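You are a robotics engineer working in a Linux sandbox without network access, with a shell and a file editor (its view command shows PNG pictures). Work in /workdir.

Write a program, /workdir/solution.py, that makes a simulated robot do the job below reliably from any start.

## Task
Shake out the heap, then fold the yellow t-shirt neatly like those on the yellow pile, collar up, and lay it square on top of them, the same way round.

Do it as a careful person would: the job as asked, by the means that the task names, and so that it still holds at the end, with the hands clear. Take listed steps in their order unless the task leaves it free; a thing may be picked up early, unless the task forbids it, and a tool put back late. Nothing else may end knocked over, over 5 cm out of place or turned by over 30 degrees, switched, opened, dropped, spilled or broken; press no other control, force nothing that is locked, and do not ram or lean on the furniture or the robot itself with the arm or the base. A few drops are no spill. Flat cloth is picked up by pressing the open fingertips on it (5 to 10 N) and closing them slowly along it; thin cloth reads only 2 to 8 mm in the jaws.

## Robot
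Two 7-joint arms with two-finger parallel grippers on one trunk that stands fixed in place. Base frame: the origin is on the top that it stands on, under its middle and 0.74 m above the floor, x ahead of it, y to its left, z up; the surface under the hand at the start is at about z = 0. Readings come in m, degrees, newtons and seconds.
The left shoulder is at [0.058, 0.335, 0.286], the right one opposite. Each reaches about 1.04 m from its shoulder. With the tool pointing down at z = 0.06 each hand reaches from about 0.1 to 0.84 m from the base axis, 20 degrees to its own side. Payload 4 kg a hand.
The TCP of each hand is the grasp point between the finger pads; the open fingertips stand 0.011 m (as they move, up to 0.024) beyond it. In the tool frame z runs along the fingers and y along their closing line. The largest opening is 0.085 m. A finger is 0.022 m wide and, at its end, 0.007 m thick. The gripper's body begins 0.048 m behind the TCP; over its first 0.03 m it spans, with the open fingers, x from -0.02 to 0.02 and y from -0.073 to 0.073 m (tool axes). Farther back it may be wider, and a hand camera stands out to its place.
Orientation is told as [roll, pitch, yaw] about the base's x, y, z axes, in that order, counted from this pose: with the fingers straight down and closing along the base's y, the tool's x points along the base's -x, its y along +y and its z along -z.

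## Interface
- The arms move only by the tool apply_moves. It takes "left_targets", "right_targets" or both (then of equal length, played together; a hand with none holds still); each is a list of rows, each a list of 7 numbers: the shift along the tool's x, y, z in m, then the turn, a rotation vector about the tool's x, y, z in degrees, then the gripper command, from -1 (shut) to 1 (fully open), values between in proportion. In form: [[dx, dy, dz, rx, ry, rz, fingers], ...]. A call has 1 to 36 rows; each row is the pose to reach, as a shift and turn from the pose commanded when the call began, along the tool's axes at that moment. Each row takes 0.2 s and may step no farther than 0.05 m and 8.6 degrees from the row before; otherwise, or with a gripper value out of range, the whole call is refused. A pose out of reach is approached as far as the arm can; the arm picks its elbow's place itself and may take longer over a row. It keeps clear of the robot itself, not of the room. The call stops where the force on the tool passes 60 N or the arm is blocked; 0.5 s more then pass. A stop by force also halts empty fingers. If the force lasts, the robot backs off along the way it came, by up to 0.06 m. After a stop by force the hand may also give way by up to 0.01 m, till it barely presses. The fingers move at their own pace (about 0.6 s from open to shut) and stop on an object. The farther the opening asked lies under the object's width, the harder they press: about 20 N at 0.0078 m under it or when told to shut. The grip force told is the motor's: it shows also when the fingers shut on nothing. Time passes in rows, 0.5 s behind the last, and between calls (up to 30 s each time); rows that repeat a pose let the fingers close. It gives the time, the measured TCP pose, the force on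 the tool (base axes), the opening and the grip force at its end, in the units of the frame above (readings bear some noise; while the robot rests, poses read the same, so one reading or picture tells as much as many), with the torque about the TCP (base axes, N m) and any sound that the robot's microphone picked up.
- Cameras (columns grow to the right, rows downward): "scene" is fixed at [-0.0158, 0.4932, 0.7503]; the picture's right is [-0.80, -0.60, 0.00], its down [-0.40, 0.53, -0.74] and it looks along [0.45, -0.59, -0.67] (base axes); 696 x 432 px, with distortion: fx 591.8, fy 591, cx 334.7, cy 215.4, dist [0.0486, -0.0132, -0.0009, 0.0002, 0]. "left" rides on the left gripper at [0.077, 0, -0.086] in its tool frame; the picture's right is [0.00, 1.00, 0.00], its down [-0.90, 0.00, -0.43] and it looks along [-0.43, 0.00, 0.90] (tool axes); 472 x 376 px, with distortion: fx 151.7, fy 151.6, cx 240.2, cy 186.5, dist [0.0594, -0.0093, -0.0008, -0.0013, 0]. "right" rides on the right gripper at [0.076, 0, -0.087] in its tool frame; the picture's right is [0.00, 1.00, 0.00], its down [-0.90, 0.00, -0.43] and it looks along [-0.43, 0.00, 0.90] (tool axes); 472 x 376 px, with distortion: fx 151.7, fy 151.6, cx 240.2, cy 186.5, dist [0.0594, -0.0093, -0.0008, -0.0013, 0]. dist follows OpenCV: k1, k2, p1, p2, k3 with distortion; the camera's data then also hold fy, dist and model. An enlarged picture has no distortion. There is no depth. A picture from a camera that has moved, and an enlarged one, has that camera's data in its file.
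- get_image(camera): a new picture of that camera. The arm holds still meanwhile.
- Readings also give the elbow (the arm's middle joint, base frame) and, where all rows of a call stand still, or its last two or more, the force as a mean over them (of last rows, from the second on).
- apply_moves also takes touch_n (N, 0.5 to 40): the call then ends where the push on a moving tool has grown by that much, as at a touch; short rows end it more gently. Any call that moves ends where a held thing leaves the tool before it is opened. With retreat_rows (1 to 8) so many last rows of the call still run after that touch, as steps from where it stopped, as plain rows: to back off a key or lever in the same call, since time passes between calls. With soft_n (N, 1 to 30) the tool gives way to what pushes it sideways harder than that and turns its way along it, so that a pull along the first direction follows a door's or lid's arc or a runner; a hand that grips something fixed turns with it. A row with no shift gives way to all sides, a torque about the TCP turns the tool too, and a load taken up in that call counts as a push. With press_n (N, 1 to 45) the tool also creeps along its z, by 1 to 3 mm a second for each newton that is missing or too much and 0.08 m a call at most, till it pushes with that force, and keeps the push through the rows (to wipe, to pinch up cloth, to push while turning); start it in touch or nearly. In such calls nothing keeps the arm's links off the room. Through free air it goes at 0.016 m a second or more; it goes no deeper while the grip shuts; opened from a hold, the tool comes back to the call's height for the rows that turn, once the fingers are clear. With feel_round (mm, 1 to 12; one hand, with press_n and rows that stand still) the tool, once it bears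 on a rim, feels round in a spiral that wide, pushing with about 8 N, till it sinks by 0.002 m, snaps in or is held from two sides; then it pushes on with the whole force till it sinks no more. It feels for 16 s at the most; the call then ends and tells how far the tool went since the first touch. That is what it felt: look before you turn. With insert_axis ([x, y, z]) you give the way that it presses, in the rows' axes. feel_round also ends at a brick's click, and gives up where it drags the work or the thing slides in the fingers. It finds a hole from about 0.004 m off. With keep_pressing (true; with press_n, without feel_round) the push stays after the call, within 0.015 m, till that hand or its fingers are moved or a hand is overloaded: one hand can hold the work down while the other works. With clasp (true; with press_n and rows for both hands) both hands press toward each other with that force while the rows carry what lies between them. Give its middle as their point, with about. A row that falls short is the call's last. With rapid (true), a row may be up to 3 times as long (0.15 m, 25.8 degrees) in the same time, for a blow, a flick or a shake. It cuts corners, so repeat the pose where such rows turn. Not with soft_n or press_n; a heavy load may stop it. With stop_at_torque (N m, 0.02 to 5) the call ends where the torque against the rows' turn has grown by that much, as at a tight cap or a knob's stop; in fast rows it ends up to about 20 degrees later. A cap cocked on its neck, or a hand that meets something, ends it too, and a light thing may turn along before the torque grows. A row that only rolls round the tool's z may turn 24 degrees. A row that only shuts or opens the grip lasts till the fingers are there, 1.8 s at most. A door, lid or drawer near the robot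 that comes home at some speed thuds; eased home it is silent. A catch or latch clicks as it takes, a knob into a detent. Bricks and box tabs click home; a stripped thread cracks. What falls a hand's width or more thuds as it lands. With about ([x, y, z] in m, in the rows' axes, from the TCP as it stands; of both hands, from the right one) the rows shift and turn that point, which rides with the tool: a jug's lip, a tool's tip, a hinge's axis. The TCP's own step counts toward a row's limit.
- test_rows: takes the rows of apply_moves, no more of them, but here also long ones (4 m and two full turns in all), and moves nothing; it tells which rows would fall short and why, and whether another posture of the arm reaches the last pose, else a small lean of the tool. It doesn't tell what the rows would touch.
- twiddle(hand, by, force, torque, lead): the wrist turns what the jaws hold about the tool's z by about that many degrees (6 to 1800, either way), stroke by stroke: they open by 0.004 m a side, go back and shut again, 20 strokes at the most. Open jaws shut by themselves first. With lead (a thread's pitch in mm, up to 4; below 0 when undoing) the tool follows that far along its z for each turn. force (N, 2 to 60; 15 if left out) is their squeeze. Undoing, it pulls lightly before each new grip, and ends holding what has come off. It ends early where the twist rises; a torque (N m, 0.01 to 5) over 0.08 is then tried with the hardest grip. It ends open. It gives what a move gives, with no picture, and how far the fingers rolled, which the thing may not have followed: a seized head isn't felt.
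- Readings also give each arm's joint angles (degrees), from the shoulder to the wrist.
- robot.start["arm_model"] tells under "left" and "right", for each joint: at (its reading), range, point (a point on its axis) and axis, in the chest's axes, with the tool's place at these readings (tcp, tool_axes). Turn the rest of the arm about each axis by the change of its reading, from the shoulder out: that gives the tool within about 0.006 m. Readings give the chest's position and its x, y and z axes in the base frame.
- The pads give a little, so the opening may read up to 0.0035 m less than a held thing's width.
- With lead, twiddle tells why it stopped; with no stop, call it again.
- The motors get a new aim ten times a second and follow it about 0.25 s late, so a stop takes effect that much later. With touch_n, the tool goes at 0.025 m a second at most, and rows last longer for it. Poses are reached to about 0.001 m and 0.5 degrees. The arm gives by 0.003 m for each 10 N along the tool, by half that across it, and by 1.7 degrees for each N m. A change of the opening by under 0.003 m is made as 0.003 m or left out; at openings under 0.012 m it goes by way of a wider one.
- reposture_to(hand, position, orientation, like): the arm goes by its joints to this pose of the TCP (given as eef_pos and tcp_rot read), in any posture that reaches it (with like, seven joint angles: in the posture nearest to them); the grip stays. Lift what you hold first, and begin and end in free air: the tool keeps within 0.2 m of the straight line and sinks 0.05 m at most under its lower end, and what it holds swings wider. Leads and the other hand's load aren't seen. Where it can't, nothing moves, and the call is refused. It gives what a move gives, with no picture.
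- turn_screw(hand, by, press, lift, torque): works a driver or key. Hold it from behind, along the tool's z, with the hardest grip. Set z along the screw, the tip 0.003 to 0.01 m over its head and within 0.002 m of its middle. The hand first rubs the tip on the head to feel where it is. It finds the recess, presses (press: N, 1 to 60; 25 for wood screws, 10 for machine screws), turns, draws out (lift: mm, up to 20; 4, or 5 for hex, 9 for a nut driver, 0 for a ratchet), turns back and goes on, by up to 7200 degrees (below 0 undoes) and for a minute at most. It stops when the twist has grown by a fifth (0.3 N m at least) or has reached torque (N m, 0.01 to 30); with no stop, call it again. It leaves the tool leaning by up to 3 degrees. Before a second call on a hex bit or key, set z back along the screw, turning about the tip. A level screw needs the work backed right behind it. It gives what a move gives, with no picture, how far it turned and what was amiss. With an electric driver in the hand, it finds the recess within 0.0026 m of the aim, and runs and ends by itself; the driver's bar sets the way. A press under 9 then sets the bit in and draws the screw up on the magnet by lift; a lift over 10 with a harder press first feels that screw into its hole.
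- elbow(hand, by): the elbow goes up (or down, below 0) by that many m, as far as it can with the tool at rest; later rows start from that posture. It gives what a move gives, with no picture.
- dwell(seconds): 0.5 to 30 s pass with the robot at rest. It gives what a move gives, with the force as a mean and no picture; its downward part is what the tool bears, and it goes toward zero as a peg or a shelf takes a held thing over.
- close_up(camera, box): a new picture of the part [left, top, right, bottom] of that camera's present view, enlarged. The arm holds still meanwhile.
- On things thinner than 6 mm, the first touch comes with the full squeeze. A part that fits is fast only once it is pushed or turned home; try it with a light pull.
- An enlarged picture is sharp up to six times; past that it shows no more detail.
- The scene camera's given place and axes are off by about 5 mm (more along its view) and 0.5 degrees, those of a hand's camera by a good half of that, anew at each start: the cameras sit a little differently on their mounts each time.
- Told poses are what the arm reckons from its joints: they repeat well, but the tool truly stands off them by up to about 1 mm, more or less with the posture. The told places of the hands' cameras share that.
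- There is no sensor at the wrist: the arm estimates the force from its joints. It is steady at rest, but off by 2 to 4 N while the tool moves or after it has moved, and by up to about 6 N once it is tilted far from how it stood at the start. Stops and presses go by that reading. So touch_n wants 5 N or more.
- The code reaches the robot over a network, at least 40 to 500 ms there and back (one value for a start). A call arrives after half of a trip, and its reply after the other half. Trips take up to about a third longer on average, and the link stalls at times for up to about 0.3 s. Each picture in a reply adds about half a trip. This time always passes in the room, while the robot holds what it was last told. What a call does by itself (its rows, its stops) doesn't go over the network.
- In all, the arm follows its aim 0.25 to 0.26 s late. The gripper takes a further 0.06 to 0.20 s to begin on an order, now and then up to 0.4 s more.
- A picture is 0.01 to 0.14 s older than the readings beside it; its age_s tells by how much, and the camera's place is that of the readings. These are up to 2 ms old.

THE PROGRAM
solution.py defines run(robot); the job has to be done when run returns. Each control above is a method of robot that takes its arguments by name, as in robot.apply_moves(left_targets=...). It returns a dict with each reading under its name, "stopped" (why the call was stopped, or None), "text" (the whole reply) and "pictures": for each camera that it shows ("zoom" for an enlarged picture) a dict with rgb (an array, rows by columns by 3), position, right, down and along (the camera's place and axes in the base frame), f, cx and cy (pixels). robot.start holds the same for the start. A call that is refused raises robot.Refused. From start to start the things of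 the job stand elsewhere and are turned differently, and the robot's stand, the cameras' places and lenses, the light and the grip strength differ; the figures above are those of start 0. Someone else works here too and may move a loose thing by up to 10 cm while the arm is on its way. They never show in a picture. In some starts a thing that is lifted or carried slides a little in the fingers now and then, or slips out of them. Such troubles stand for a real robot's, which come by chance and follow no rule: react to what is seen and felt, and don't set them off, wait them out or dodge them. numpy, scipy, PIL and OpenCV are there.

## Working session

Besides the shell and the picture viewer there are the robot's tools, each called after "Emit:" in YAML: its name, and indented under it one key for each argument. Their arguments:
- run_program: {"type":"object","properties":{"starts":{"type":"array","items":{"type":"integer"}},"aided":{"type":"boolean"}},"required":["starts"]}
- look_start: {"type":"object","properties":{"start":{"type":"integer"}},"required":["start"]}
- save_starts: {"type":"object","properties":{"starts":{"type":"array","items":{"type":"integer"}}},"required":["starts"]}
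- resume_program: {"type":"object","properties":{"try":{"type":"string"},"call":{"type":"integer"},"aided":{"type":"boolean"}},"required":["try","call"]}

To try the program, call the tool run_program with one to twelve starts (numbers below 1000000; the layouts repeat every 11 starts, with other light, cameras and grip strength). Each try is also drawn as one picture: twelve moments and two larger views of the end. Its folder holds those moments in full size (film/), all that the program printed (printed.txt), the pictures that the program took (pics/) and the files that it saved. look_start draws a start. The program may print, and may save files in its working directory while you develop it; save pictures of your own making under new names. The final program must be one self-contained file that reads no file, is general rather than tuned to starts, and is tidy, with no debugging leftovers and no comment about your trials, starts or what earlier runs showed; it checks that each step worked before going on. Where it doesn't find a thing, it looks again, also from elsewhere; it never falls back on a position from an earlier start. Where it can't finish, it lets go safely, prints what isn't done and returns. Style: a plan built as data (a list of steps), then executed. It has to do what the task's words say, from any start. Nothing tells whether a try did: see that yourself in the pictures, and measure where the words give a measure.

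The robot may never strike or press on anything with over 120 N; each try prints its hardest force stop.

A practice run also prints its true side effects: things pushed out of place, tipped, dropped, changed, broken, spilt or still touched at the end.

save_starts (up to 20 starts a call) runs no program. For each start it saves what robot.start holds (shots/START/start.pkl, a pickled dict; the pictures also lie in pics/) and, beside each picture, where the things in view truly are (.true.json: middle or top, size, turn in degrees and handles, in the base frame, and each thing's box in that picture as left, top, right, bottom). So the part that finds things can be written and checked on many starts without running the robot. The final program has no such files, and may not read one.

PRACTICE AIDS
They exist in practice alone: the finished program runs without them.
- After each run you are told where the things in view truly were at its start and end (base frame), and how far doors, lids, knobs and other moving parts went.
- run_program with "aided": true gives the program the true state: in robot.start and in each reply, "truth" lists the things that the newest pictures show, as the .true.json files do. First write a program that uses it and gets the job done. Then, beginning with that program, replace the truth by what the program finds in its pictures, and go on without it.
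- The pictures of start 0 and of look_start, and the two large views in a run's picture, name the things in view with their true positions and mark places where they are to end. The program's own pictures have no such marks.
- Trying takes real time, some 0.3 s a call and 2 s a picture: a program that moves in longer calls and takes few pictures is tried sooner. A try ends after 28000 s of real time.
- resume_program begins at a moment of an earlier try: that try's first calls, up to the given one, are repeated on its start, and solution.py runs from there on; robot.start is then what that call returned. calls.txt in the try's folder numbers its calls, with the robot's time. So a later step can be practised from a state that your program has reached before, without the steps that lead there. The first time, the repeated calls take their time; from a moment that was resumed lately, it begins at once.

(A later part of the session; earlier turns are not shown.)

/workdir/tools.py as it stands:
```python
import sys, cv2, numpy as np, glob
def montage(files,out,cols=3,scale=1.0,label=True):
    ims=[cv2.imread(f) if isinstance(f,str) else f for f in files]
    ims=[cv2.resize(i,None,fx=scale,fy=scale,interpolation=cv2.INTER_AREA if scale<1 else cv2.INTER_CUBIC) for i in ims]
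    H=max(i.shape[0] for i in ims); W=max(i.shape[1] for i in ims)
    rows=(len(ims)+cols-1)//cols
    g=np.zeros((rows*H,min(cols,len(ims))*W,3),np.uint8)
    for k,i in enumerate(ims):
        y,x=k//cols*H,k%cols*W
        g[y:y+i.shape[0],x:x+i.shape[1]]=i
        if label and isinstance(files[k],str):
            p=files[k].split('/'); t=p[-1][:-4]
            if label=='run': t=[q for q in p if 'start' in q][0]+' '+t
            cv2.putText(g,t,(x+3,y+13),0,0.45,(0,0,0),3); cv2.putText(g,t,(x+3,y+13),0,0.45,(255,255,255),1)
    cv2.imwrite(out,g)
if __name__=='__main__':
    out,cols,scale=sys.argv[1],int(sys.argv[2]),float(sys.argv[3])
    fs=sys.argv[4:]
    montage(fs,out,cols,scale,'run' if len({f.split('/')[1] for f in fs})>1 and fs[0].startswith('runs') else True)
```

Emit:
run_program:
  starts: [55,56,57,58,59,60,61,62,63,64,65]
  aided: true

```text
start 55: the program ran to its end; ended at 694 s after 288 calls; force stops 0; side effects: child tee is still touched; picture: runs/019_start55/film.png
truly, at the start (base frame, m): yellow t-shirt middle [0.273, -0.249, 0.03], its own corners (two of the hem, then the upper outer ends) [[0.254, -0.194, 0.002], [0.319, -0.184, 0.002], [0.352, -0.245, 0.002], [0.246, -0.274, 0.001]], the middle of its top edge [0.325, -0.247, 0.038], 21% lying open; folded yellow t-shirt middle [0.256, 0.16, 0.03], turned -82.0 degrees; folded yellow t-shirt middle [0.25, 0.167, 0.01], turned -85.0 degrees; steel collar middle [0.348, -0.42, 0.006], turned -94.0 degrees; moistener leaflet middle [0.571, -0.545, 0.133], turned -90.0 degrees; moistener foot middle [0.238, -0.42, 0.008], turned -90.0 degrees; felt wick middle [0.383, -0.55, 0.009], turned -90.0 degrees; white roller middle [0.306, -0.55, 0.022],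 turned 1.0 degrees; roller chock middle [0.308, -0.55, 0.006], turned -90.0 degrees
truly, at the end (base frame, m): yellow t-shirt middle [0.457, 0.0, 0.006], its own corners (two of the hem, then the upper outer ends) [[0.46, 0.198, 0.002], [0.623, 0.107, 0.032], [0.399, -0.045, 0.024], [0.306, 0.012, 0.001]], the middle of its top edge [0.392, -0.17, 0.002], 69% lying open; folded yellow t-shirt middle [0.256, 0.16, 0.03], turned -82.0 degrees; folded yellow t-shirt middle [0.25, 0.167, 0.01], turned -85.0 degrees; steel collar middle [0.348, -0.42, 0.006], turned -94.0 degrees
!! spread the s the shirt did not come open
!! fold in the  dev time cap
CRASH SystemError('dev time cap')

start 56: the program ran to its end; ended at 360 s after 147 calls; force stops 0; side effects: none; picture: runs/019_start56/film.png
truly, at the start (base frame, m): yellow t-shirt middle [0.273, 0.051, 0.03], its own corners (two of the hem, then the upper outer ends) [[0.254, 0.106, 0.002], [0.32, 0.116, 0.002], [0.353, 0.055, 0.002], [0.246, 0.026, 0.001]], the middle of its top edge [0.325, 0.053, 0.038], 21% lying open; folded yellow t-shirt middle [0.244, 0.489, 0.03], turned -119.0 degrees; folded yellow t-shirt middle [0.236, 0.497, 0.01], turned -122.0 degrees; steel collar middle [0.348, -0.12, 0.006], turned -94.0 degrees; moistener foot middle [0.238, -0.12, 0.008], turned -90.0 degrees; moistener leaflet middle [0.572, -0.245, 0.133], turned -90.0 degrees
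truly, at the end (base frame, m): yellow t-shirt middle [0.254, 0.479, 0.057], its own corners (two of the hem, then the upper outer ends) [[0.36, 0.444, 0.035], [0.298, 0.41, 0.068], [0.265, 0.512, 0.069], [0.226, 0.465, 0.046]], the middle of its top edge [0.311, 0.434, 0.058], 26% lying open; folded yellow t-shirt middle [0.244, 0.489, 0.03], turned -119.0 degrees; folded yellow t-shirt middle [0.236, 0.497, 0.01], turned -122.0 degrees; blue cloth middle [0.309, -0.412, 0.027], its own corners [[0.264, -0.399, 0.005], [0.306, -0.516, 0.006], [0.268, -0.431, 0.049], [0.284, -0.315, 0.014]], 22% lying open; white roller middle [0.306, -0.25, 0.022], turned 1.0 degrees; green tray middle [0.322, -0.432, 0.011], turned -98.0 degrees; blue well middle [0.223, -0.25, 0.026], turned -87.0 degrees; roller chock middle [0.308, -0.25, 0.006], turned -90.0 degrees; felt wick middle [0.383, -0.25, 0.009], turned -90.0 degrees

start 57: the program ran to its end; ended at 293 s after 116 calls; force stops 0; side effects: none; picture: runs/019_start57/film.png
truly, at the start (base frame, m): yellow t-shirt middle [-0.108, -0.232, 0.035], its own corners (two of the hem, then the upper outer ends) [[-0.156, -0.31, 0.015], [-0.088, -0.26, 0.002], [-0.008, -0.234, 0.001], [-0.2, -0.197, 0.004]], the middle of its top edge [-0.077, -0.143, 0.004], 22% lying open
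truly, at the end (base frame, m): yellow t-shirt middle [0.174, 0.1, 0.055], its own corners (two of the hem, then the upper outer ends) [[0.196, 0.068, 0.081], [0.151, -0.006, 0.058], [0.197, 0.114, 0.061], [0.208, 0.123, 0.049]], the middle of its top edge [0.255, 0.134, 0.002], 29% lying open; folded yellow t-shirt middle [0.14, 0.105, 0.03], turned -149.0 degrees; folded yellow t-shirt middle [0.139, 0.114, 0.01], turned -152.0 degrees; cap plate middle [0.251, 0.499, 0.005], turned -49.0 degrees; cap plate middle [0.209, 0.541, 0.005], turned -41.0 degrees; guide fence middle [0.322, 0.569, 0.008], turned -40.0 degrees

start 58: the program ran to its end; ended at 455 s after 188 calls; force stops 0; side effects: none; picture: runs/019_start58/film.png
truly, at the start (base frame, m): yellow t-shirt middle [-0.097, -0.229, 0.03], its own corners (two of the hem, then the upper outer ends) [[-0.124, -0.281, 0.002], [-0.177, -0.242, 0.002], [-0.156, -0.176, 0.002], [-0.061, -0.231, 0.001]], the middle of its top edge [-0.135, -0.194, 0.038], 20% lying open
truly, at the end (base frame, m): yellow t-shirt middle [0.492, 0.208, 0.019], its own corners (two of the hem, then the upper outer ends) [[0.352, 0.205, 0.07], [0.619, 0.206, 0.057], [0.646, 0.227, 0.005], [0.346, 0.255, 0.001]], the middle of its top edge [0.486, 0.15, 0.002], 31% lying open; folded yellow t-shirt middle [0.159, 0.14, 0.03], turned -129.0 degrees; folded yellow t-shirt middle [0.159, 0.148, 0.01], turned -132.0 degrees; cap plate middle [0.251, 0.499, 0.005], turned -49.0 degrees; guide fence middle [0.322, 0.569, 0.008], turned -40.0 degrees; cap plate middle [0.209, 0.541, 0.005], turned -41.0 degrees
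!! spread the s stopped in row 6 (left hand): the arm was blocked (arm near 
!! spread the s stopped in row 5 (left hand): the arm was blocked (arm near 
!! spread the s stopped in row 6 (left hand): the arm was blocked (arm near 
Not done: spread the shirt face down, fold in one side, fold in the other side, fold the hem up to the collar, find the pile again, lay the shirt on the pile (stopped in row 6 (left hand): the arm was blocked (arm near the other arm); the commanded pose is now the measured one).

start 59: the program ran to its end; ended at 319 s after 144 calls; force stops 0; side effects: none; picture: runs/019_start59/film.png
truly, at the start (base frame, m): yellow t-shirt middle [0.287, -0.241, 0.035], its own corners (two of the hem, then the upper outer ends) [[0.309, -0.33, 0.015], [0.322, -0.246, 0.002], [0.359, -0.171, 0.001], [0.198, -0.28, 0.004]], the middle of its top edge [0.247, -0.155, 0.004], 22% lying open; folded yellow t-shirt middle [0.172, 0.154, 0.03], turned -87.0 degrees; folded yellow t-shirt middle [0.166, 0.158, 0.01], turned -89.0 degrees; steel collar middle [0.348, -0.42, 0.006], turned -94.0 degrees
truly, at the end (base frame, m): yellow t-shirt middle [0.214, 0.114, 0.053], its own corners (two of the hem, then the upper outer ends) [[0.269, 0.226, 0.059], [0.281, 0.139, 0.051], [0.242, 0.059, 0.039], [0.22, 0.078, 0.05]], the middle of its top edge [0.276, 0.04, 0.002], 27% lying open; folded yellow t-shirt middle [0.172, 0.154, 0.03], turned -87.0 degrees; folded yellow t-shirt middle [0.166, 0.158, 0.01], turned -89.0 degrees

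start 60: the program ran to its end; ended at 667 s after 355 calls; force stops 0; side effects: none; picture: runs/019_start60/film.png
truly, at the start (base frame, m): yellow t-shirt middle [0.278, -0.239, 0.035], its own corners (two of the hem, then the upper outer ends) [[0.257, -0.15, 0.015], [0.244, -0.234, 0.002], [0.206, -0.309, 0.001], [0.368, -0.2, 0.004]], the middle of its top edge [0.319, -0.325, 0.004], 22% lying open; folded yellow t-shirt middle [0.232, 0.144, 0.03], turned -112.0 degrees; steel collar middle [0.348, -0.42, 0.006], turned -94.0 degrees; folded yellow t-shirt middle [0.224, 0.15, 0.01], turned -115.0 degrees; moistener foot middle [0.238, -0.42, 0.008], turned -90.0 degrees; moistener leaflet middle [0.572, -0.545, 0.133], turned -90.0 degrees; felt wick middle [0.383, -0.55, 0.009], turned -90.0 degrees; white roller middle [0.307, -0.55, 0.022], turned 1.0 degrees
truly, at the end (base frame, m): yellow t-shirt middle [0.5, -0.048, 0.006], its own corners (two of the hem, then the upper outer ends) [[0.702, 0.065, 0.002], [0.696, -0.102, 0.035], [0.425, -0.101, 0.025], [0.386, 0.101, 0.001]], the middle of its top edge [0.324, -0.069, 0.002], 71% lying open; folded yellow t-shirt middle [0.232, 0.144, 0.03], turned -112.0 degrees; folded yellow t-shirt middle [0.224, 0.15, 0.01], turned -115.0 degrees
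!! spread the s row 1 steps farther than a row can; nothing moved
!! spread the s stopped in row 19 (right hand): the arm was blocked (hand on
!! fold in the  a hand holds no cloth
Not done: fold in the other side, fold the hem up to the collar, find the pile again, lay the shirt on the pile (a hand holds no cloth).

start 61: the program ran to its end; ended at 552 s after 216 calls; force stops 0; side effects: none; picture: runs/019_start61/film.png
truly, at the start (base frame, m): yellow t-shirt middle [0.243, -0.181, 0.03], its own corners (two of the hem, then the upper outer ends) [[0.262, -0.236, 0.002], [0.196, -0.246, 0.002], [0.164, -0.185, 0.002], [0.27, -0.156, 0.001]], the middle of its top edge [0.191, -0.183, 0.038], 20% lying open; folded yellow t-shirt middle [0.312, 0.201, 0.03], turned -78.0 degrees; steel collar middle [0.298, -0.37, 0.006], turned -94.0 degrees; folded yellow t-shirt middle [0.305, 0.208, 0.01], turned -81.0 degrees; moistener leaflet middle [0.522, -0.495, 0.133], turned -90.0 degrees
truly, at the end (base frame, m): yellow t-shirt middle [0.311, 0.184, 0.059], its own corners (two of the hem, then the upper outer ends) [[0.396, 0.28, 0.037], [0.403, 0.179, 0.051], [0.293, 0.183, 0.057], [0.324, 0.167, 0.053]], the middle of its top edge [0.357, 0.169, 0.071], 29% lying open; folded yellow t-shirt middle [0.312, 0.201, 0.03], turned -78.0 degrees; folded yellow t-shirt middle [0.305, 0.208, 0.01], turned -81.0 degrees

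start 62: the program ran to its end; ended at 665 s after 235 calls; force stops 0; side effects: child tee is still touched; picture: runs/019_start62/film.png
truly, at the start (base frame, m): yellow t-shirt middle [0.243, -0.181, 0.03], its own corners (two of the hem, then the upper outer ends) [[0.262, -0.237, 0.002], [0.196, -0.246, 0.002], [0.163, -0.185, 0.002], [0.27, -0.156, 0.001]], the middle of its top edge [0.191, -0.183, 0.038], 20% lying open; folded yellow t-shirt middle [0.373, 0.265, 0.03], turned -59.0 degrees; folded yellow t-shirt middle [0.364, 0.265, 0.01], turned -62.0 degrees; steel collar middle [0.298, -0.37, 0.006], turned -94.0 degrees
truly, at the end (base frame, m): yellow t-shirt middle [0.299, -0.05, 0.005], its own corners (two of the hem, then the upper outer ends) [[0.204, 0.161, 0.019], [0.461, 0.086, 0.01], [0.409, -0.157, 0.001], [0.133, -0.088, 0.001]], the middle of its top edge [0.262, -0.22, 0.002], 89% lying open; folded yellow t-shirt middle [0.363, 0.269, 0.03], turned -65.0 degrees; folded yellow t-shirt middle [0.362, 0.267, 0.01], turned -63.0 degrees
!! spread the s the shirt did not come open
!! spread the s dev time cap
CRASH SystemError('dev time cap')

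start 63: the program ran to its end; ended at 330 s after 162 calls; force stops 0; side effects: none; picture: runs/019_start63/film.png
truly, at the start (base frame, m): yellow t-shirt middle [0.223, -0.199, 0.03], its own corners (two of the hem, then the upper outer ends) [[0.204, -0.144, 0.002], [0.27, -0.134, 0.002], [0.302, -0.195, 0.002], [0.196, -0.224, 0.001]], the middle of its top edge [0.275, -0.197, 0.038], 21% lying open; folded yellow t-shirt middle [0.315, 0.254, 0.03], turned -70.0 degrees; folded yellow t-shirt middle [0.307, 0.26, 0.01], turned -73.0 degrees
truly, at the end (base frame, m): yellow t-shirt middle [0.482, -0.03, 0.005], its own corners (two of the hem, then the upper outer ends) [[0.614, -0.214, 0.023], [0.355, -0.219, 0.017], [0.346, 0.055, 0.031], [0.648, 0.056, 0.026]], the middle of its top edge [0.475, 0.148, 0.002], 92% lying open
!! spread the s there is no clear way for the arms
!! spread the s there is no clear way for the arms
!! spread the s there is no clear way for the arms
Not done: spread the shirt face down, fold in one side, fold in the other side, fold the hem up to the collar, find the pile again, lay the shirt on the pile (there is no clear way for the arms).

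start 64: the program ran to its end; ended at 753 s after 305 calls; force stops 0; side effects: child tee is still touched; picture: runs/019_start64/film.png
truly, at the start (base frame, m): yellow t-shirt middle [0.288, 0.059, 0.035], its own corners (two of the hem, then the upper outer ends) [[0.309, -0.03, 0.015], [0.322, 0.054, 0.002], [0.36, 0.129, 0.001], [0.198, 0.02, 0.004]], the middle of its top edge [0.247, 0.145, 0.004], 22% lying open; steel collar middle [0.348, -0.12, 0.006], turned -94.0 degrees; folded yellow t-shirt middle [0.176, 0.514, 0.03], turned -96.0 degrees; folded yellow t-shirt middle [0.17, 0.519, 0.01], turned -99.0 degrees; moistener foot middle [0.238, -0.12, 0.008], turned -90.0 degrees; moistener leaflet middle [0.572, -0.245, 0.133], turned -90.0 degrees; white roller middle [0.306, -0.25, 0.022], turned 1.0 degrees; felt wick middle [0.383, -0.25, 0.009], turned -90.0 degrees; roller chock middle [0.308, -0.25, 0.006], turned -90.0 degrees; blue well middle [0.223, -0.25, 0.026], turned -87.0 degrees
truly, at the end (base frame, m): yellow t-shirt middle [0.415, 0.214, 0.005], its own corners (two of the hem, then the upper outer ends) [[0.629, 0.141, 0.01], [0.389, -0.009, 0.006], [0.248, 0.2, 0.001], [0.468, 0.389, 0.015]], the middle of its top edge [0.32, 0.363, 0.002], 88% lying open; steel collar middle [0.348, -0.12, 0.006], turned -94.0 degrees; moistener foot middle [0.238, -0.12, 0.008], turned -90.0 degrees; felt wick middle [0.383, -0.25, 0.009], turned -90.0 degrees; white roller middle [0.306, -0.25, 0.022], turned 1.0 degrees; roller chock middle [0.308, -0.25, 0.006], turned -90.0 degrees; moistener leaflet middle [0.572, -0.245, 0.133], turned -90.0 degrees; blue well middle [0.223, -0.25, 0.026], turned -87.0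 degrees; blue cloth middle [0.303, -0.414, 0.029], its own corners [[0.263, -0.399, 0.005], [0.306, -0.514, 0.007], [0.25, -0.428, 0.044], [0.272, -0.324, 0.016]], 20% lying open
!! spread the s the shirt did not come open
!! spread the s dev time cap
CRASH SystemError('dev time cap')

start 65: the program ran to its end; ended at 221 s after 93 calls; force stops 0; side effects: none; picture: runs/019_start65/film.png
truly, at the start (base frame, m): yellow t-shirt middle [0.228, -0.189, 0.035], its own corners (two of the hem, then the upper outer ends) [[0.207, -0.1, 0.015], [0.194, -0.184, 0.002], [0.156, -0.259, 0.001], [0.318, -0.15, 0.004]], the middle of its top edge [0.269, -0.275, 0.004], 22% lying open; folded yellow t-shirt middle [0.361, 0.22, 0.03], turned -83.0 degrees; folded yellow t-shirt middle [0.354, 0.227, 0.01], turned -85.0 degrees; steel collar middle [0.298, -0.37, 0.006], turned -94.0 degrees; moistener leaflet middle [0.522, -0.495, 0.133], turned -90.0 degrees
truly, at the end (base frame, m): yellow t-shirt middle [0.223, -0.099, 0.015], its own corners (two of the hem, then the upper outer ends) [[-0.012, -0.049, 0.006], [0.186, -0.059, 0.007], [0.442, -0.106, 0.01], [0.151, -0.033, 0.001]], the middle of its top edge [0.322, -0.185, 0.002], 32% lying open; steel collar middle [0.298, -0.37, 0.006], turned -94.0 degrees; moistener foot middle [0.188, -0.37, 0.008], turned -90.0 degrees; moistener leaflet middle [0.522, -0.495, 0.133], turned -90.0 degrees; folded yellow t-shirt middle [0.361, 0.22, 0.03], turned -83.0 degrees; felt wick middle [0.333, -0.5, 0.009], turned -90.0 degrees; folded yellow t-shirt middle [0.354, 0.227, 0.01], turned -85.0 degrees; white roller middle [0.257, -0.5, 0.022], turned 1.0 degrees; roller chock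 middle [0.258, -0.5, 0.006], turned -90.0 degrees; blue well middle [0.173, -0.5, 0.026], turned -87.0 degrees
!! spread the s a hand fell short
!! spread the s a hand fell short
!! spread the s a hand fell short
Not done: spread the shirt face down, fold in one side, fold in the other side, fold the hem up to the collar, find the pile again, lay the shirt on the pile (a hand fell short).
```

```bash
cd /workdir; cat strip.py; python3 strip.py 019 8 0.65 3 56 57 59 61
```

```text
"""strip.py RUN [maxcols] [scale] [starts...] : one row of annotated looks per start"""
import sys,glob,cv2,numpy as np
run=sys.argv[1]; cols=int(sys.argv[2]); sc=float(sys.argv[3]); first=int(sys.argv[4]); ds=sorted(glob.glob(f'runs/{run}_start*'))
if len(sys.argv)>5: ds=[d for d in ds if d.split('start')[1] in sys.argv[5:]]
ims=[]
for d in ds:
    fs=sorted(glob.glob(d+'/v*.png')); ims+=[cv2.imread(f) for f in (fs[first:] if first<0 else fs[first-1:])]
from tools import montage
montage(ims,'tmp/m.png',cols,sc)
```

View /workdir/tmp/m.png

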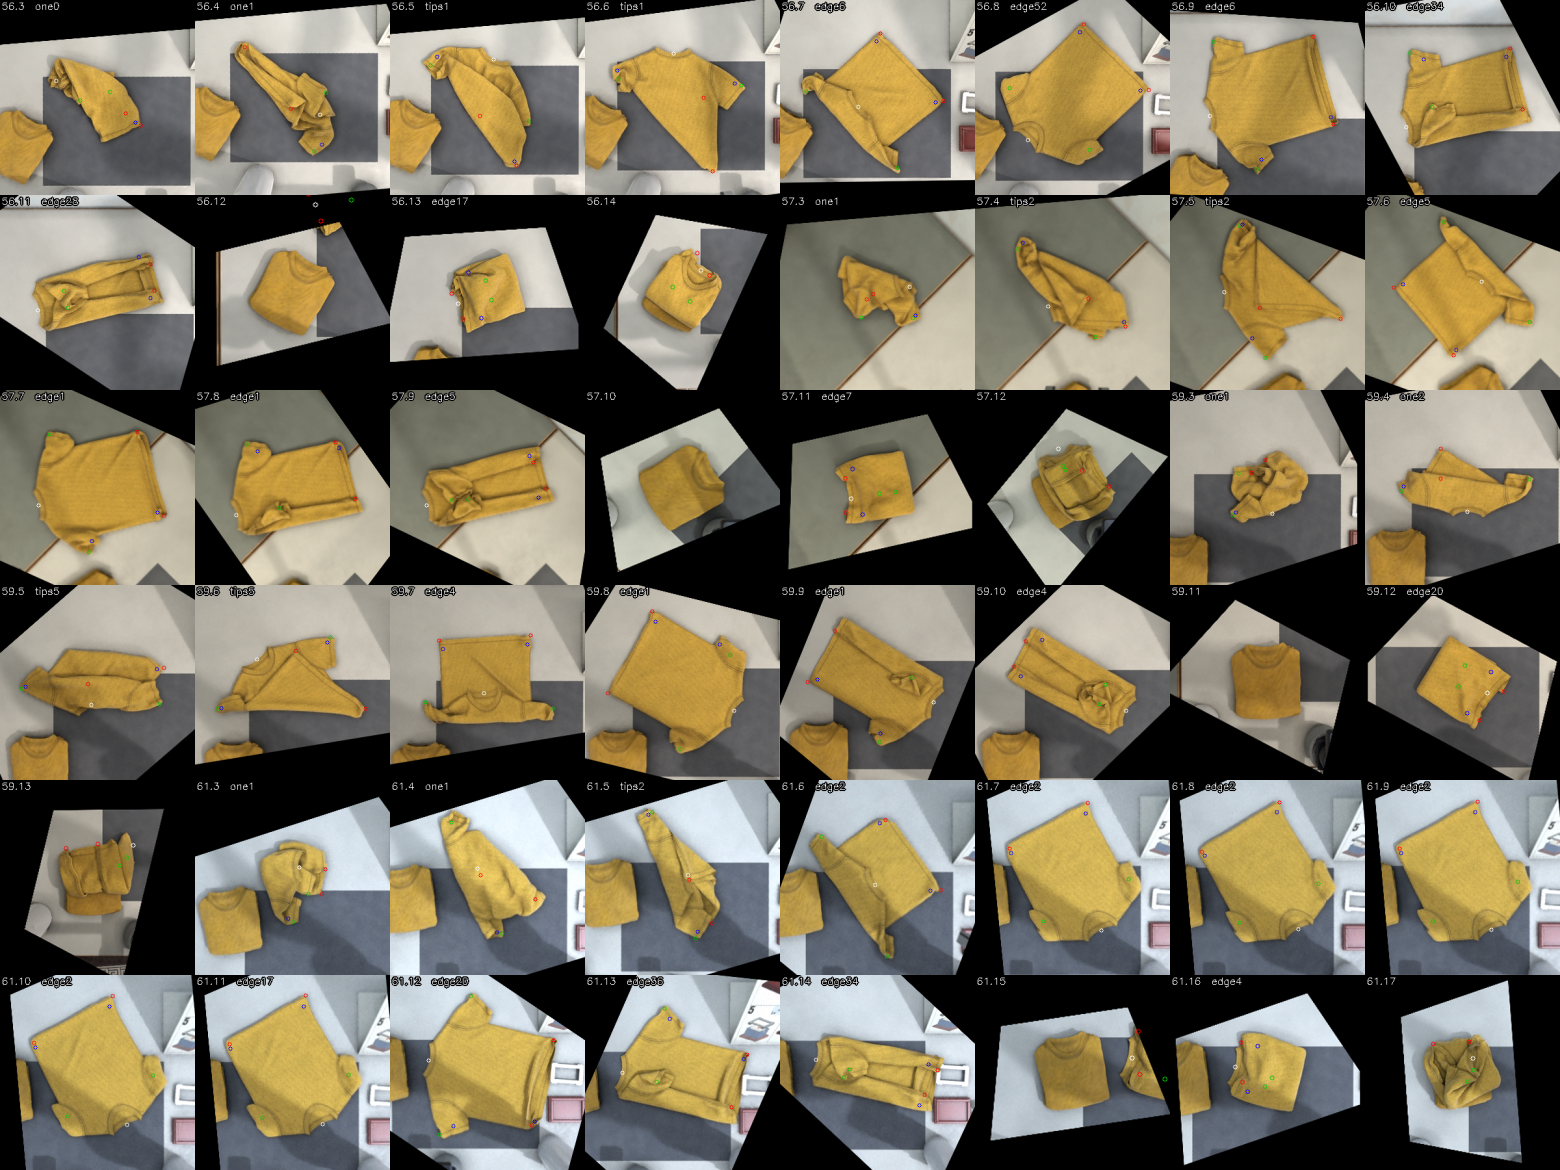

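```bash
cd /workdir && python3 strip.py 019 10 0.53 3 55 58 60 63 65
```

```text
(no output)
```

View /workdir/tmp/m.png

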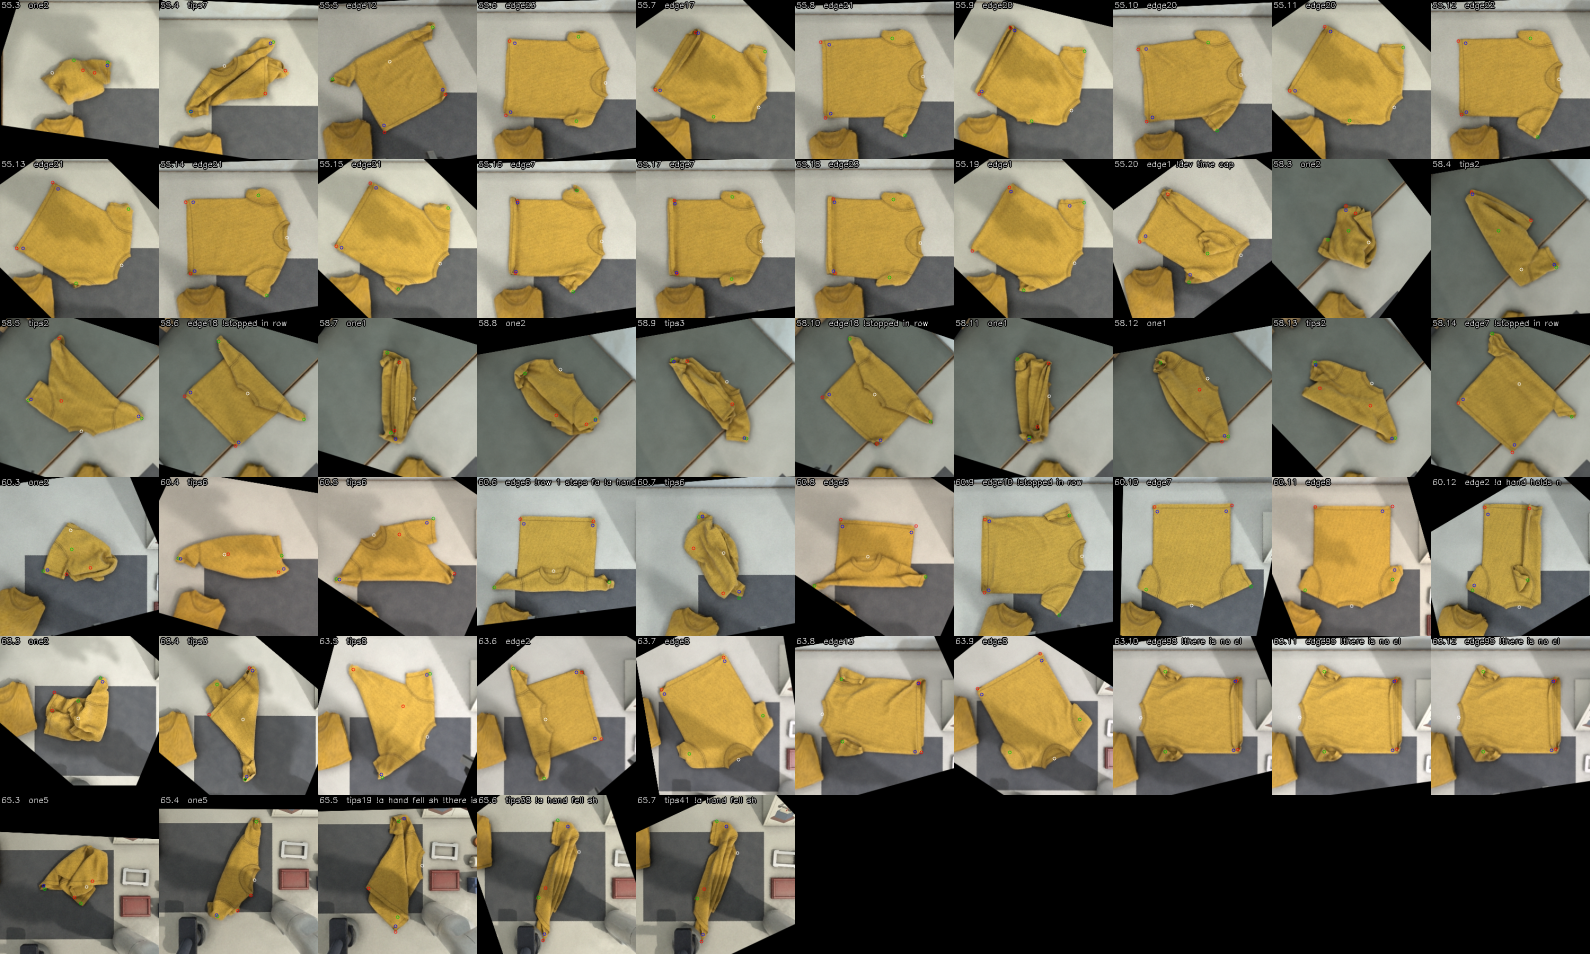

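```bash
cd /workdir && for s in 56 57 59 61; do echo "--- $s"; awk '/STEP fold the hem/{f=1} f' runs/019_start$s/log.txt | grep -vE 'neckline|as_pile|^> look|^< look' | sed -E 's/ J\[[^]]*\] e[0-9.]+//g' | cut -c1-215 | grep -A9 -E '^> take' | grep -v '^--' | head -22; done; python3 tools.py tmp/m.png 4 0.8 $(for s in 56 57 59 61; do ls runs/019_start$s/pics/*zoom.png | tail -4 | sed -n '1p;3,4p'; done)
```

```text
--- 56
> take [[0.506, 0.093], [0.631, 0.129]] ([0.277, -0.961],0.040,0,0.000,0.600,7) (27.786,(1,0),(196.091,196.091)) 
  drift 10 of 13 7.8 apartL 27 [[34.0, 54.0, 37.0, 56.0, -31.0, 81.0, -19.0], [53.0, 42.0, 10.0, 75.0, 4.0, 56.0, -35.0]]
  #126 apply 12  t307.9 (4s)  l [0.625,0.13,0.183] F[-1,1,0] w0.04 | r [0.471,0.032,0.186] F[-1,2,0] w0.0404 |
  drift 0 of 3 3.4 apartL 27 [[29.0, 52.0, 23.0, 55.0, -20.0, 78.0, -25.0], [53.0, 42.0, 11.0, 75.0, 4.0, 56.0, -34.0]]
  #127 apply 2  t309.5 (1s)  l [0.638,0.11,0.154] F[0,1,1] w0.04 | r [0.506,0.074,0.152] F[0,2,-1] w0.0404 |
  #128 apply 3  t311.6 (9s)  l [0.637,0.11,0.03] F[1,0,0] w0.04 | r [0.507,0.074,0.029] F[-1,3,2] w0.0404 |
  #129 apply 11 {'press_n': 7} t314.5 (21s)  l [0.635,0.12,0.028] F[2,-2,7] w0.0032 | r [0.506,0.085,0.029] F[0,1,8] w0.0064 |
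< take [[0.513, 0.086], [0.635, 0.12]]
  #130 apply 19  t319.0 (41s)  l [0.537,0.449,0.035] F[1,-1,0] w0.0032 | r [0.408,0.393,0.037] F[0,4,1] w0.0027 |
  #131 apply 3  t320.8 (16s)  l [0.541,0.437,0.043] F[2,2,-1] w0.03 | r [0.412,0.386,0.038] F[0,3,0] w0.0296 |
> take [[0.43, 0.365], [0.555, 0.401]] ([-0.277, 0.961],0.054,18,0.000,0.250,7) (16.600,(1,0),(196.091,196.091)) 
  #139 apply 22  t338.7 (29s)  l [0.547,0.432,0.038] F[1,0,0] w0.054 | r [0.41,0.387,0.034] F[-1,4,1] w0.0536 |
  #140 apply 11 {'press_n': 7} t342.1 (32s)  l [0.551,0.422,0.029] F[2,0,7] w0.0056 | r [0.42,0.384,0.03] F[1,3,11] w0.008 |
< take [[0.437, 0.387], [0.554, 0.415]]
  #141 apply 26  t348.1 (53s)  l [0.208,0.581,0.228] F[1,-1,3] w0.0048 | r [0.148,0.469,0.222] F[-1,5,1] w0.0064 |
  #142 apply 10  t351.6 (27s)  l [0.353,0.501,0.079] F[1,0,3] w0.0048 | r [0.287,0.392,0.082] F[0,3,2] w0.0064 |
  #143 apply 3  t353.0 (11s)  l [0.339,0.508,0.094] F[2,-1,2] w0.0396 | r [0.272,0.4,0.093] F[-2,4,1] w0.0404 |
  #144 apply 4  t354.5 (8s)  l [0.366,0.498,0.182] F[3,0,1] w0.0396 | r [0.288,0.381,0.185] F[-1,4,1] w0.0404 |
  #145 apply 19  t359.2 (8s)  l [0.228,0.442,0.344] F[2,1,-1] w0.0396 | r [0.267,-0.381,0.402] F[1,2,1] w0.0404 |
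  #147 truth [[0.36, 0.444, 0.035], [0.298, 0.41, 0.068], [0.265, 0.512, 0.069], [0.226, 0.465, 0.046]] [0.311, 0.434, 0.058] 0.26 0.09
--- 57
> take [[0.471, -0.068], [0.598, -0.04]] ([0.214, -0.977],0.040,0,0.000,0.600,7) (5.462,(1,0),(192.356,192.356)) 
  #97 apply 13  t247.2 (5s)  l [0.603,-0.059,0.027] F[0,0,1] w0.04 | r [0.47,-0.09,0.027] F[0,0,2] w0.0403 |
  #98 apply 11 {'press_n': 7} t250.2 (20s)  l [0.603,-0.05,0.028] F[0,-1,7] w0.0047 | r [0.469,-0.08,0.028] F[-1,-1,7] w0.0059 |
< take [[0.473, -0.079], [0.601, -0.051]]
  #99 apply 19  t254.8 (36s)  l [0.525,0.286,0.036] F[-2,3,1] w0.004 | r [0.392,0.249,0.039] F[-1,-1,1] w0.0053 |
  #100 apply 3  t256.3 (11s)  l [0.528,0.274,0.045] F[-2,2,-1] w0.0301 | r [0.397,0.235,0.045] F[-2,-1,0] w0.0304 |
  #101 apply 4  t257.9 (10s)  l [0.522,0.297,0.137] F[0,1,-2] w0.0301 | r [0.383,0.245,0.141] F[-3,-1,1] w0.0304 |
== STEP find the pile again t 257.9
  #102 apply 9  t261.4 (4s)  l [0.272,0.381,0.405] F[0,-1,-2] w0.0301 | r [0.093,0.088,0.316] F[0,0,1] w0.0304 |
  #104 truth [[0.505, 0.286, 0.008], [0.412, 0.283, 0.005], [0.467, 0.148, 0.027], [0.463, 0.192, 0.007]] [0.449, 0.27, 0.002] 0.28 0.041
> take [[0.405, 0.238], [0.532, 0.266]] ([-0.214, 0.977],0.054,18,0.000,0.250,7) (6.639,(1,0),(192.356,192.356)) 
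  #108 apply 19  t272.8 (10s)  l [0.526,0.298,0.038] F[-2,1,-1] w0.0539 | r [0.39,0.268,0.036] F[-2,0,0] w0.0542 |
  #109 apply 11 {'press_n': 7} t275.7 (24s)  l [0.53,0.29,0.026] F[0,4,6] w0.0068 | r [0.393,0.262,0.028] F[-3,-1,6] w0.0053 |
< take [[0.402, 0.257], [0.531, 0.282]]
  #110 apply 23  t281.3 (52s)  l [0.154,0.201,0.226] F[2,1,-1] w0.0053 | r [0.036,0.137,0.229] F[-3,2,-1] w0.0043 |
  #111 apply 10  t284.3 (30s)  l [0.238,0.063,0.079] F[-1,-1,-1] w0.0056 | r [0.12,0.002,0.084] F[-2,2,0] w0.0043 |
  #112 apply 3  t286.4 (18s)  l [0.231,0.076,0.093] F[0,-3,-4] w0.0403 | r [0.109,0.016,0.092] F[-2,2,-1] w0.0403 |
  #113 apply 4  t288.2 (12s)  l [0.25,0.055,0.182] F[1,-2,-3] w0.0403 | r [0.119,0.003,0.188] F[-2,1,0] w0.0403 |
  #114 apply 9  t291.9 (3s)  l [0.272,0.378,0.405] F[-2,0,-1] w0.0403 | r [0.103,0.065,0.344] F[-2,-1,-1] w0.0403 |
  #116 truth [[0.196, 0.068, 0.081], [0.151, -0.006, 0.058], [0.197, 0.114, 0.061], [0.208, 0.123, 0.049]] [0.255, 0.134, 0.002] 0.29 0.099
--- 59
> take [[0.544, 0.063], [0.431, 0.128]] ([0.504, 0.864],0.040,0,0.000,0.600,7) (3.564,(1,0),(149.725,149.725)) 
  #124 apply 14  t274.7 (5s)  l [0.439,0.147,0.028] F[0,1,2] w0.0403 | r [0.558,0.078,0.03] F[-3,3,2] w0.0399 |
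  #125 apply 11 {'press_n': 7} t277.5 (22s)  l [0.434,0.137,0.028] F[0,2,7] w0.0044 | r [0.552,0.069,0.029] F[-3,4,7] w0.0071 |
< take [[0.549, 0.071], [0.436, 0.136]]
  #126 apply 19  t282.1 (40s)  l [0.266,-0.152,0.039] F[0,0,3] w0.0044 | r [0.382,-0.227,0.038] F[-3,1,0] w0.0067 |
  #127 apply 3  t283.3 (10s)  l [0.272,-0.141,0.046] F[1,0,1] w0.0304 | r [0.388,-0.216,0.046] F[-4,0,0] w0.03 |
  #128 apply 4  t284.8 (10s)  l [0.264,-0.155,0.142] F[0,1,2] w0.0304 | r [0.384,-0.239,0.139] F[-2,2,-2] w0.03 |
== STEP find the pile again t 284.8
  #129 apply 10  t287.6 (5s)  l [0.13,0.178,0.316] F[0,0,0] w0.0304 | r [0.27,-0.379,0.404] F[-3,3,1] w0.03 |
  #131 truth [[0.253, -0.172, 0.002], [0.333, -0.239, 0.002], [0.405, -0.131, 0.016], [0.347, -0.113, 0.016]] [0.328, -0.193, 0.002] 0.3 0.036
> take [[0.385, -0.203], [0.273, -0.138]] ([-0.504, -0.864],0.054,18,0.000,0.250,7) (19.944,(1,0),(329.725,149.725)) 
  drift 10 of 11 11.9 trunk 68 [[112.0, 53.0, 34.0, 103.0, 24.0, 26.0, -77.0], [-21.0, 36.0, -30.0, 139.0, 6.0, 1.0, 131.0]]
  #135 apply 21  t297.7 (6s)  l [0.248,-0.164,0.093] F[-1,1,2] w0.0544 | r [0.37,-0.232,0.096] F[-2,3,2] w0.054 |
  drift 0 of 1 12.0 trunk 68 [[112.0, 53.0, 34.0, 103.0, 24.0, 26.0, -77.0], [-21.0, 36.0, -30.0, 139.0, 8.0, 1.0, 129.0]]
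  #136 apply 3  t300.4 (8s)  l [0.245,-0.16,0.034] F[0,1,-2] w0.0544 | r [0.368,-0.232,0.038] F[-3,2,0] w0.054 |
  #137 apply 11 {'press_n': 7} t303.7 (28s)  l [0.25,-0.157,0.027] F[-3,0,9] w0.0053 | r [0.372,-0.224,0.028] F[-6,1,8] w0.0063 |
< take [[0.375, -0.217], [0.264, -0.159]]
  #138 apply 27  t310.0 (87s)  l [0.09,0.211,0.233] F[-1,1,-1] w0.0044 | r [0.106,0.08,0.224] F[-3,2,1] w0.0048 |
  #139 apply 10  t312.7 (35s)  l [0.251,0.222,0.084] F[-1,-1,1] w0.0044 | r [0.267,0.093,0.078] F[-3,3,5] w0.0053 |
  #140 apply 3  t314.0 (13s)  l [0.233,0.224,0.092] F[-1,0,-2] w0.0403 | r [0.255,0.094,0.093] F[0,1,2] w0.0399 |
--- 61
> take [[0.206, -0.272], [0.333, -0.301]] ([-0.216, -0.976],0.040,0,0.000,0.600,7) (34.313,(0,1),(-12.468,167.532)) 
  strain 3.8 clutter 161 at 15 of 16 [[0.2, -0.29, 0.01, -15.23, -3.42, 0.18], [0.33, -0.32, 0.01, 179.46, -2.01, -0.18]]
  #181 apply 24  t470.9 (5s)  l [0.211,-0.201,0.184] F[0,1,0] w0.0404 | r [0.325,-0.29,0.194] F[-1,-2,0] w0.0404 |
  #182 apply 7  t476.0 (6s)  l [0.202,-0.296,0.037] F[0,1,10] w0.0412 | r [0.33,-0.321,0.032] F[-2,-3,12] w0.0412 |
  #183 apply 11 {'press_n': 7} t479.1 (15s)  l [0.206,-0.282,0.029] F[0,2,6] w0.002 | r [0.333,-0.309,0.035] F[1,-4,7] w0.002 |
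< take [[0.204, -0.282], [0.332, -0.31]]
  strain 3.1 clutter 161 at 0 of 12 [[0.2, -0.28, 0.0, -15.26, -3.69, -0.24], [0.33, -0.31, 0.01, 179.51, -2.0, -0.28]]
  drift 1 of 11 4.2 apartL 24 [[44.0, 55.0, -58.0, 83.0, 51.0, 60.0, 82.0], [68.0, 25.0, 58.0, 129.0, -19.0, 39.0, -9.0]]
  #184 elbow 0 {'hand': 'left', 'by': 0.0645989284578356} t481.7 (14s)  l [0.206,-0.282,0.029] F[-1,1,4] w0.002 | r [0.333,-0.309,0.035] F[1,-3,7] w0.002 |
  #185 elbow 0 {'hand': 'right', 'by': 0.0065377946528577535} t483.1 (7s)  l [0.206,-0.282,0.029] F[-1,1,4] w0.002 | r [0.333,-0.309,0.035] F[1,-3,6] w0.002 |
> take [[0.279, 0.013], [0.405, -0.015]] ([0.216, 0.976],0.054,18,0.000,0.250,7) (4.228,(1,0),(167.532,167.532)) 
  #207 apply 14  t528.8 (4s)  l [0.419,0.017,0.038] F[-1,1,1] w0.054 | r [0.285,0.048,0.039] F[0,-1,1] w0.054 |
  #208 apply 11 {'press_n': 7} t532.5 (23s)  l [0.417,0.009,0.029] F[2,2,8] w0.006 | r [0.284,0.039,0.027] F[0,-3,13] w0.0056 |
< take [[0.284, 0.031], [0.411, 0.003]]
  #209 apply 25  t538.5 (46s)  l [0.311,0.268,0.27] F[0,1,3] w0.0036 | r [0.333,0.131,0.27] F[1,-2,0] w0.0044 |
  #210 apply 6  t540.6 (13s)  l [0.225,0.253,0.231] F[-2,1,0] w0.0036 | r [0.249,0.119,0.231] F[1,-2,0] w0.0044 |
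  #211 apply 10  t543.6 (24s)  l [0.383,0.284,0.079] F[-1,0,3] w0.0036 | r [0.407,0.148,0.082] F[1,-2,1] w0.0044 |
  #212 apply 3  t545.1 (9s)  l [0.368,0.28,0.092] F[0,0,3] w0.0404 | r [0.39,0.146,0.093] F[0,-2,0] w0.0404 |
  #213 apply 4  t546.9 (8s)  l [0.393,0.289,0.182] F[-2,1,1] w0.0404 | r [0.411,0.142,0.186] F[1,-2,-1] w0.0404 |
  #214 apply 16  t551.0 (6s)  l [0.27,0.381,0.404] F[0,1,-1] w0.0404 | r [0.316,0.15,0.344] F[1,-2,-1] w0.0404 |
```

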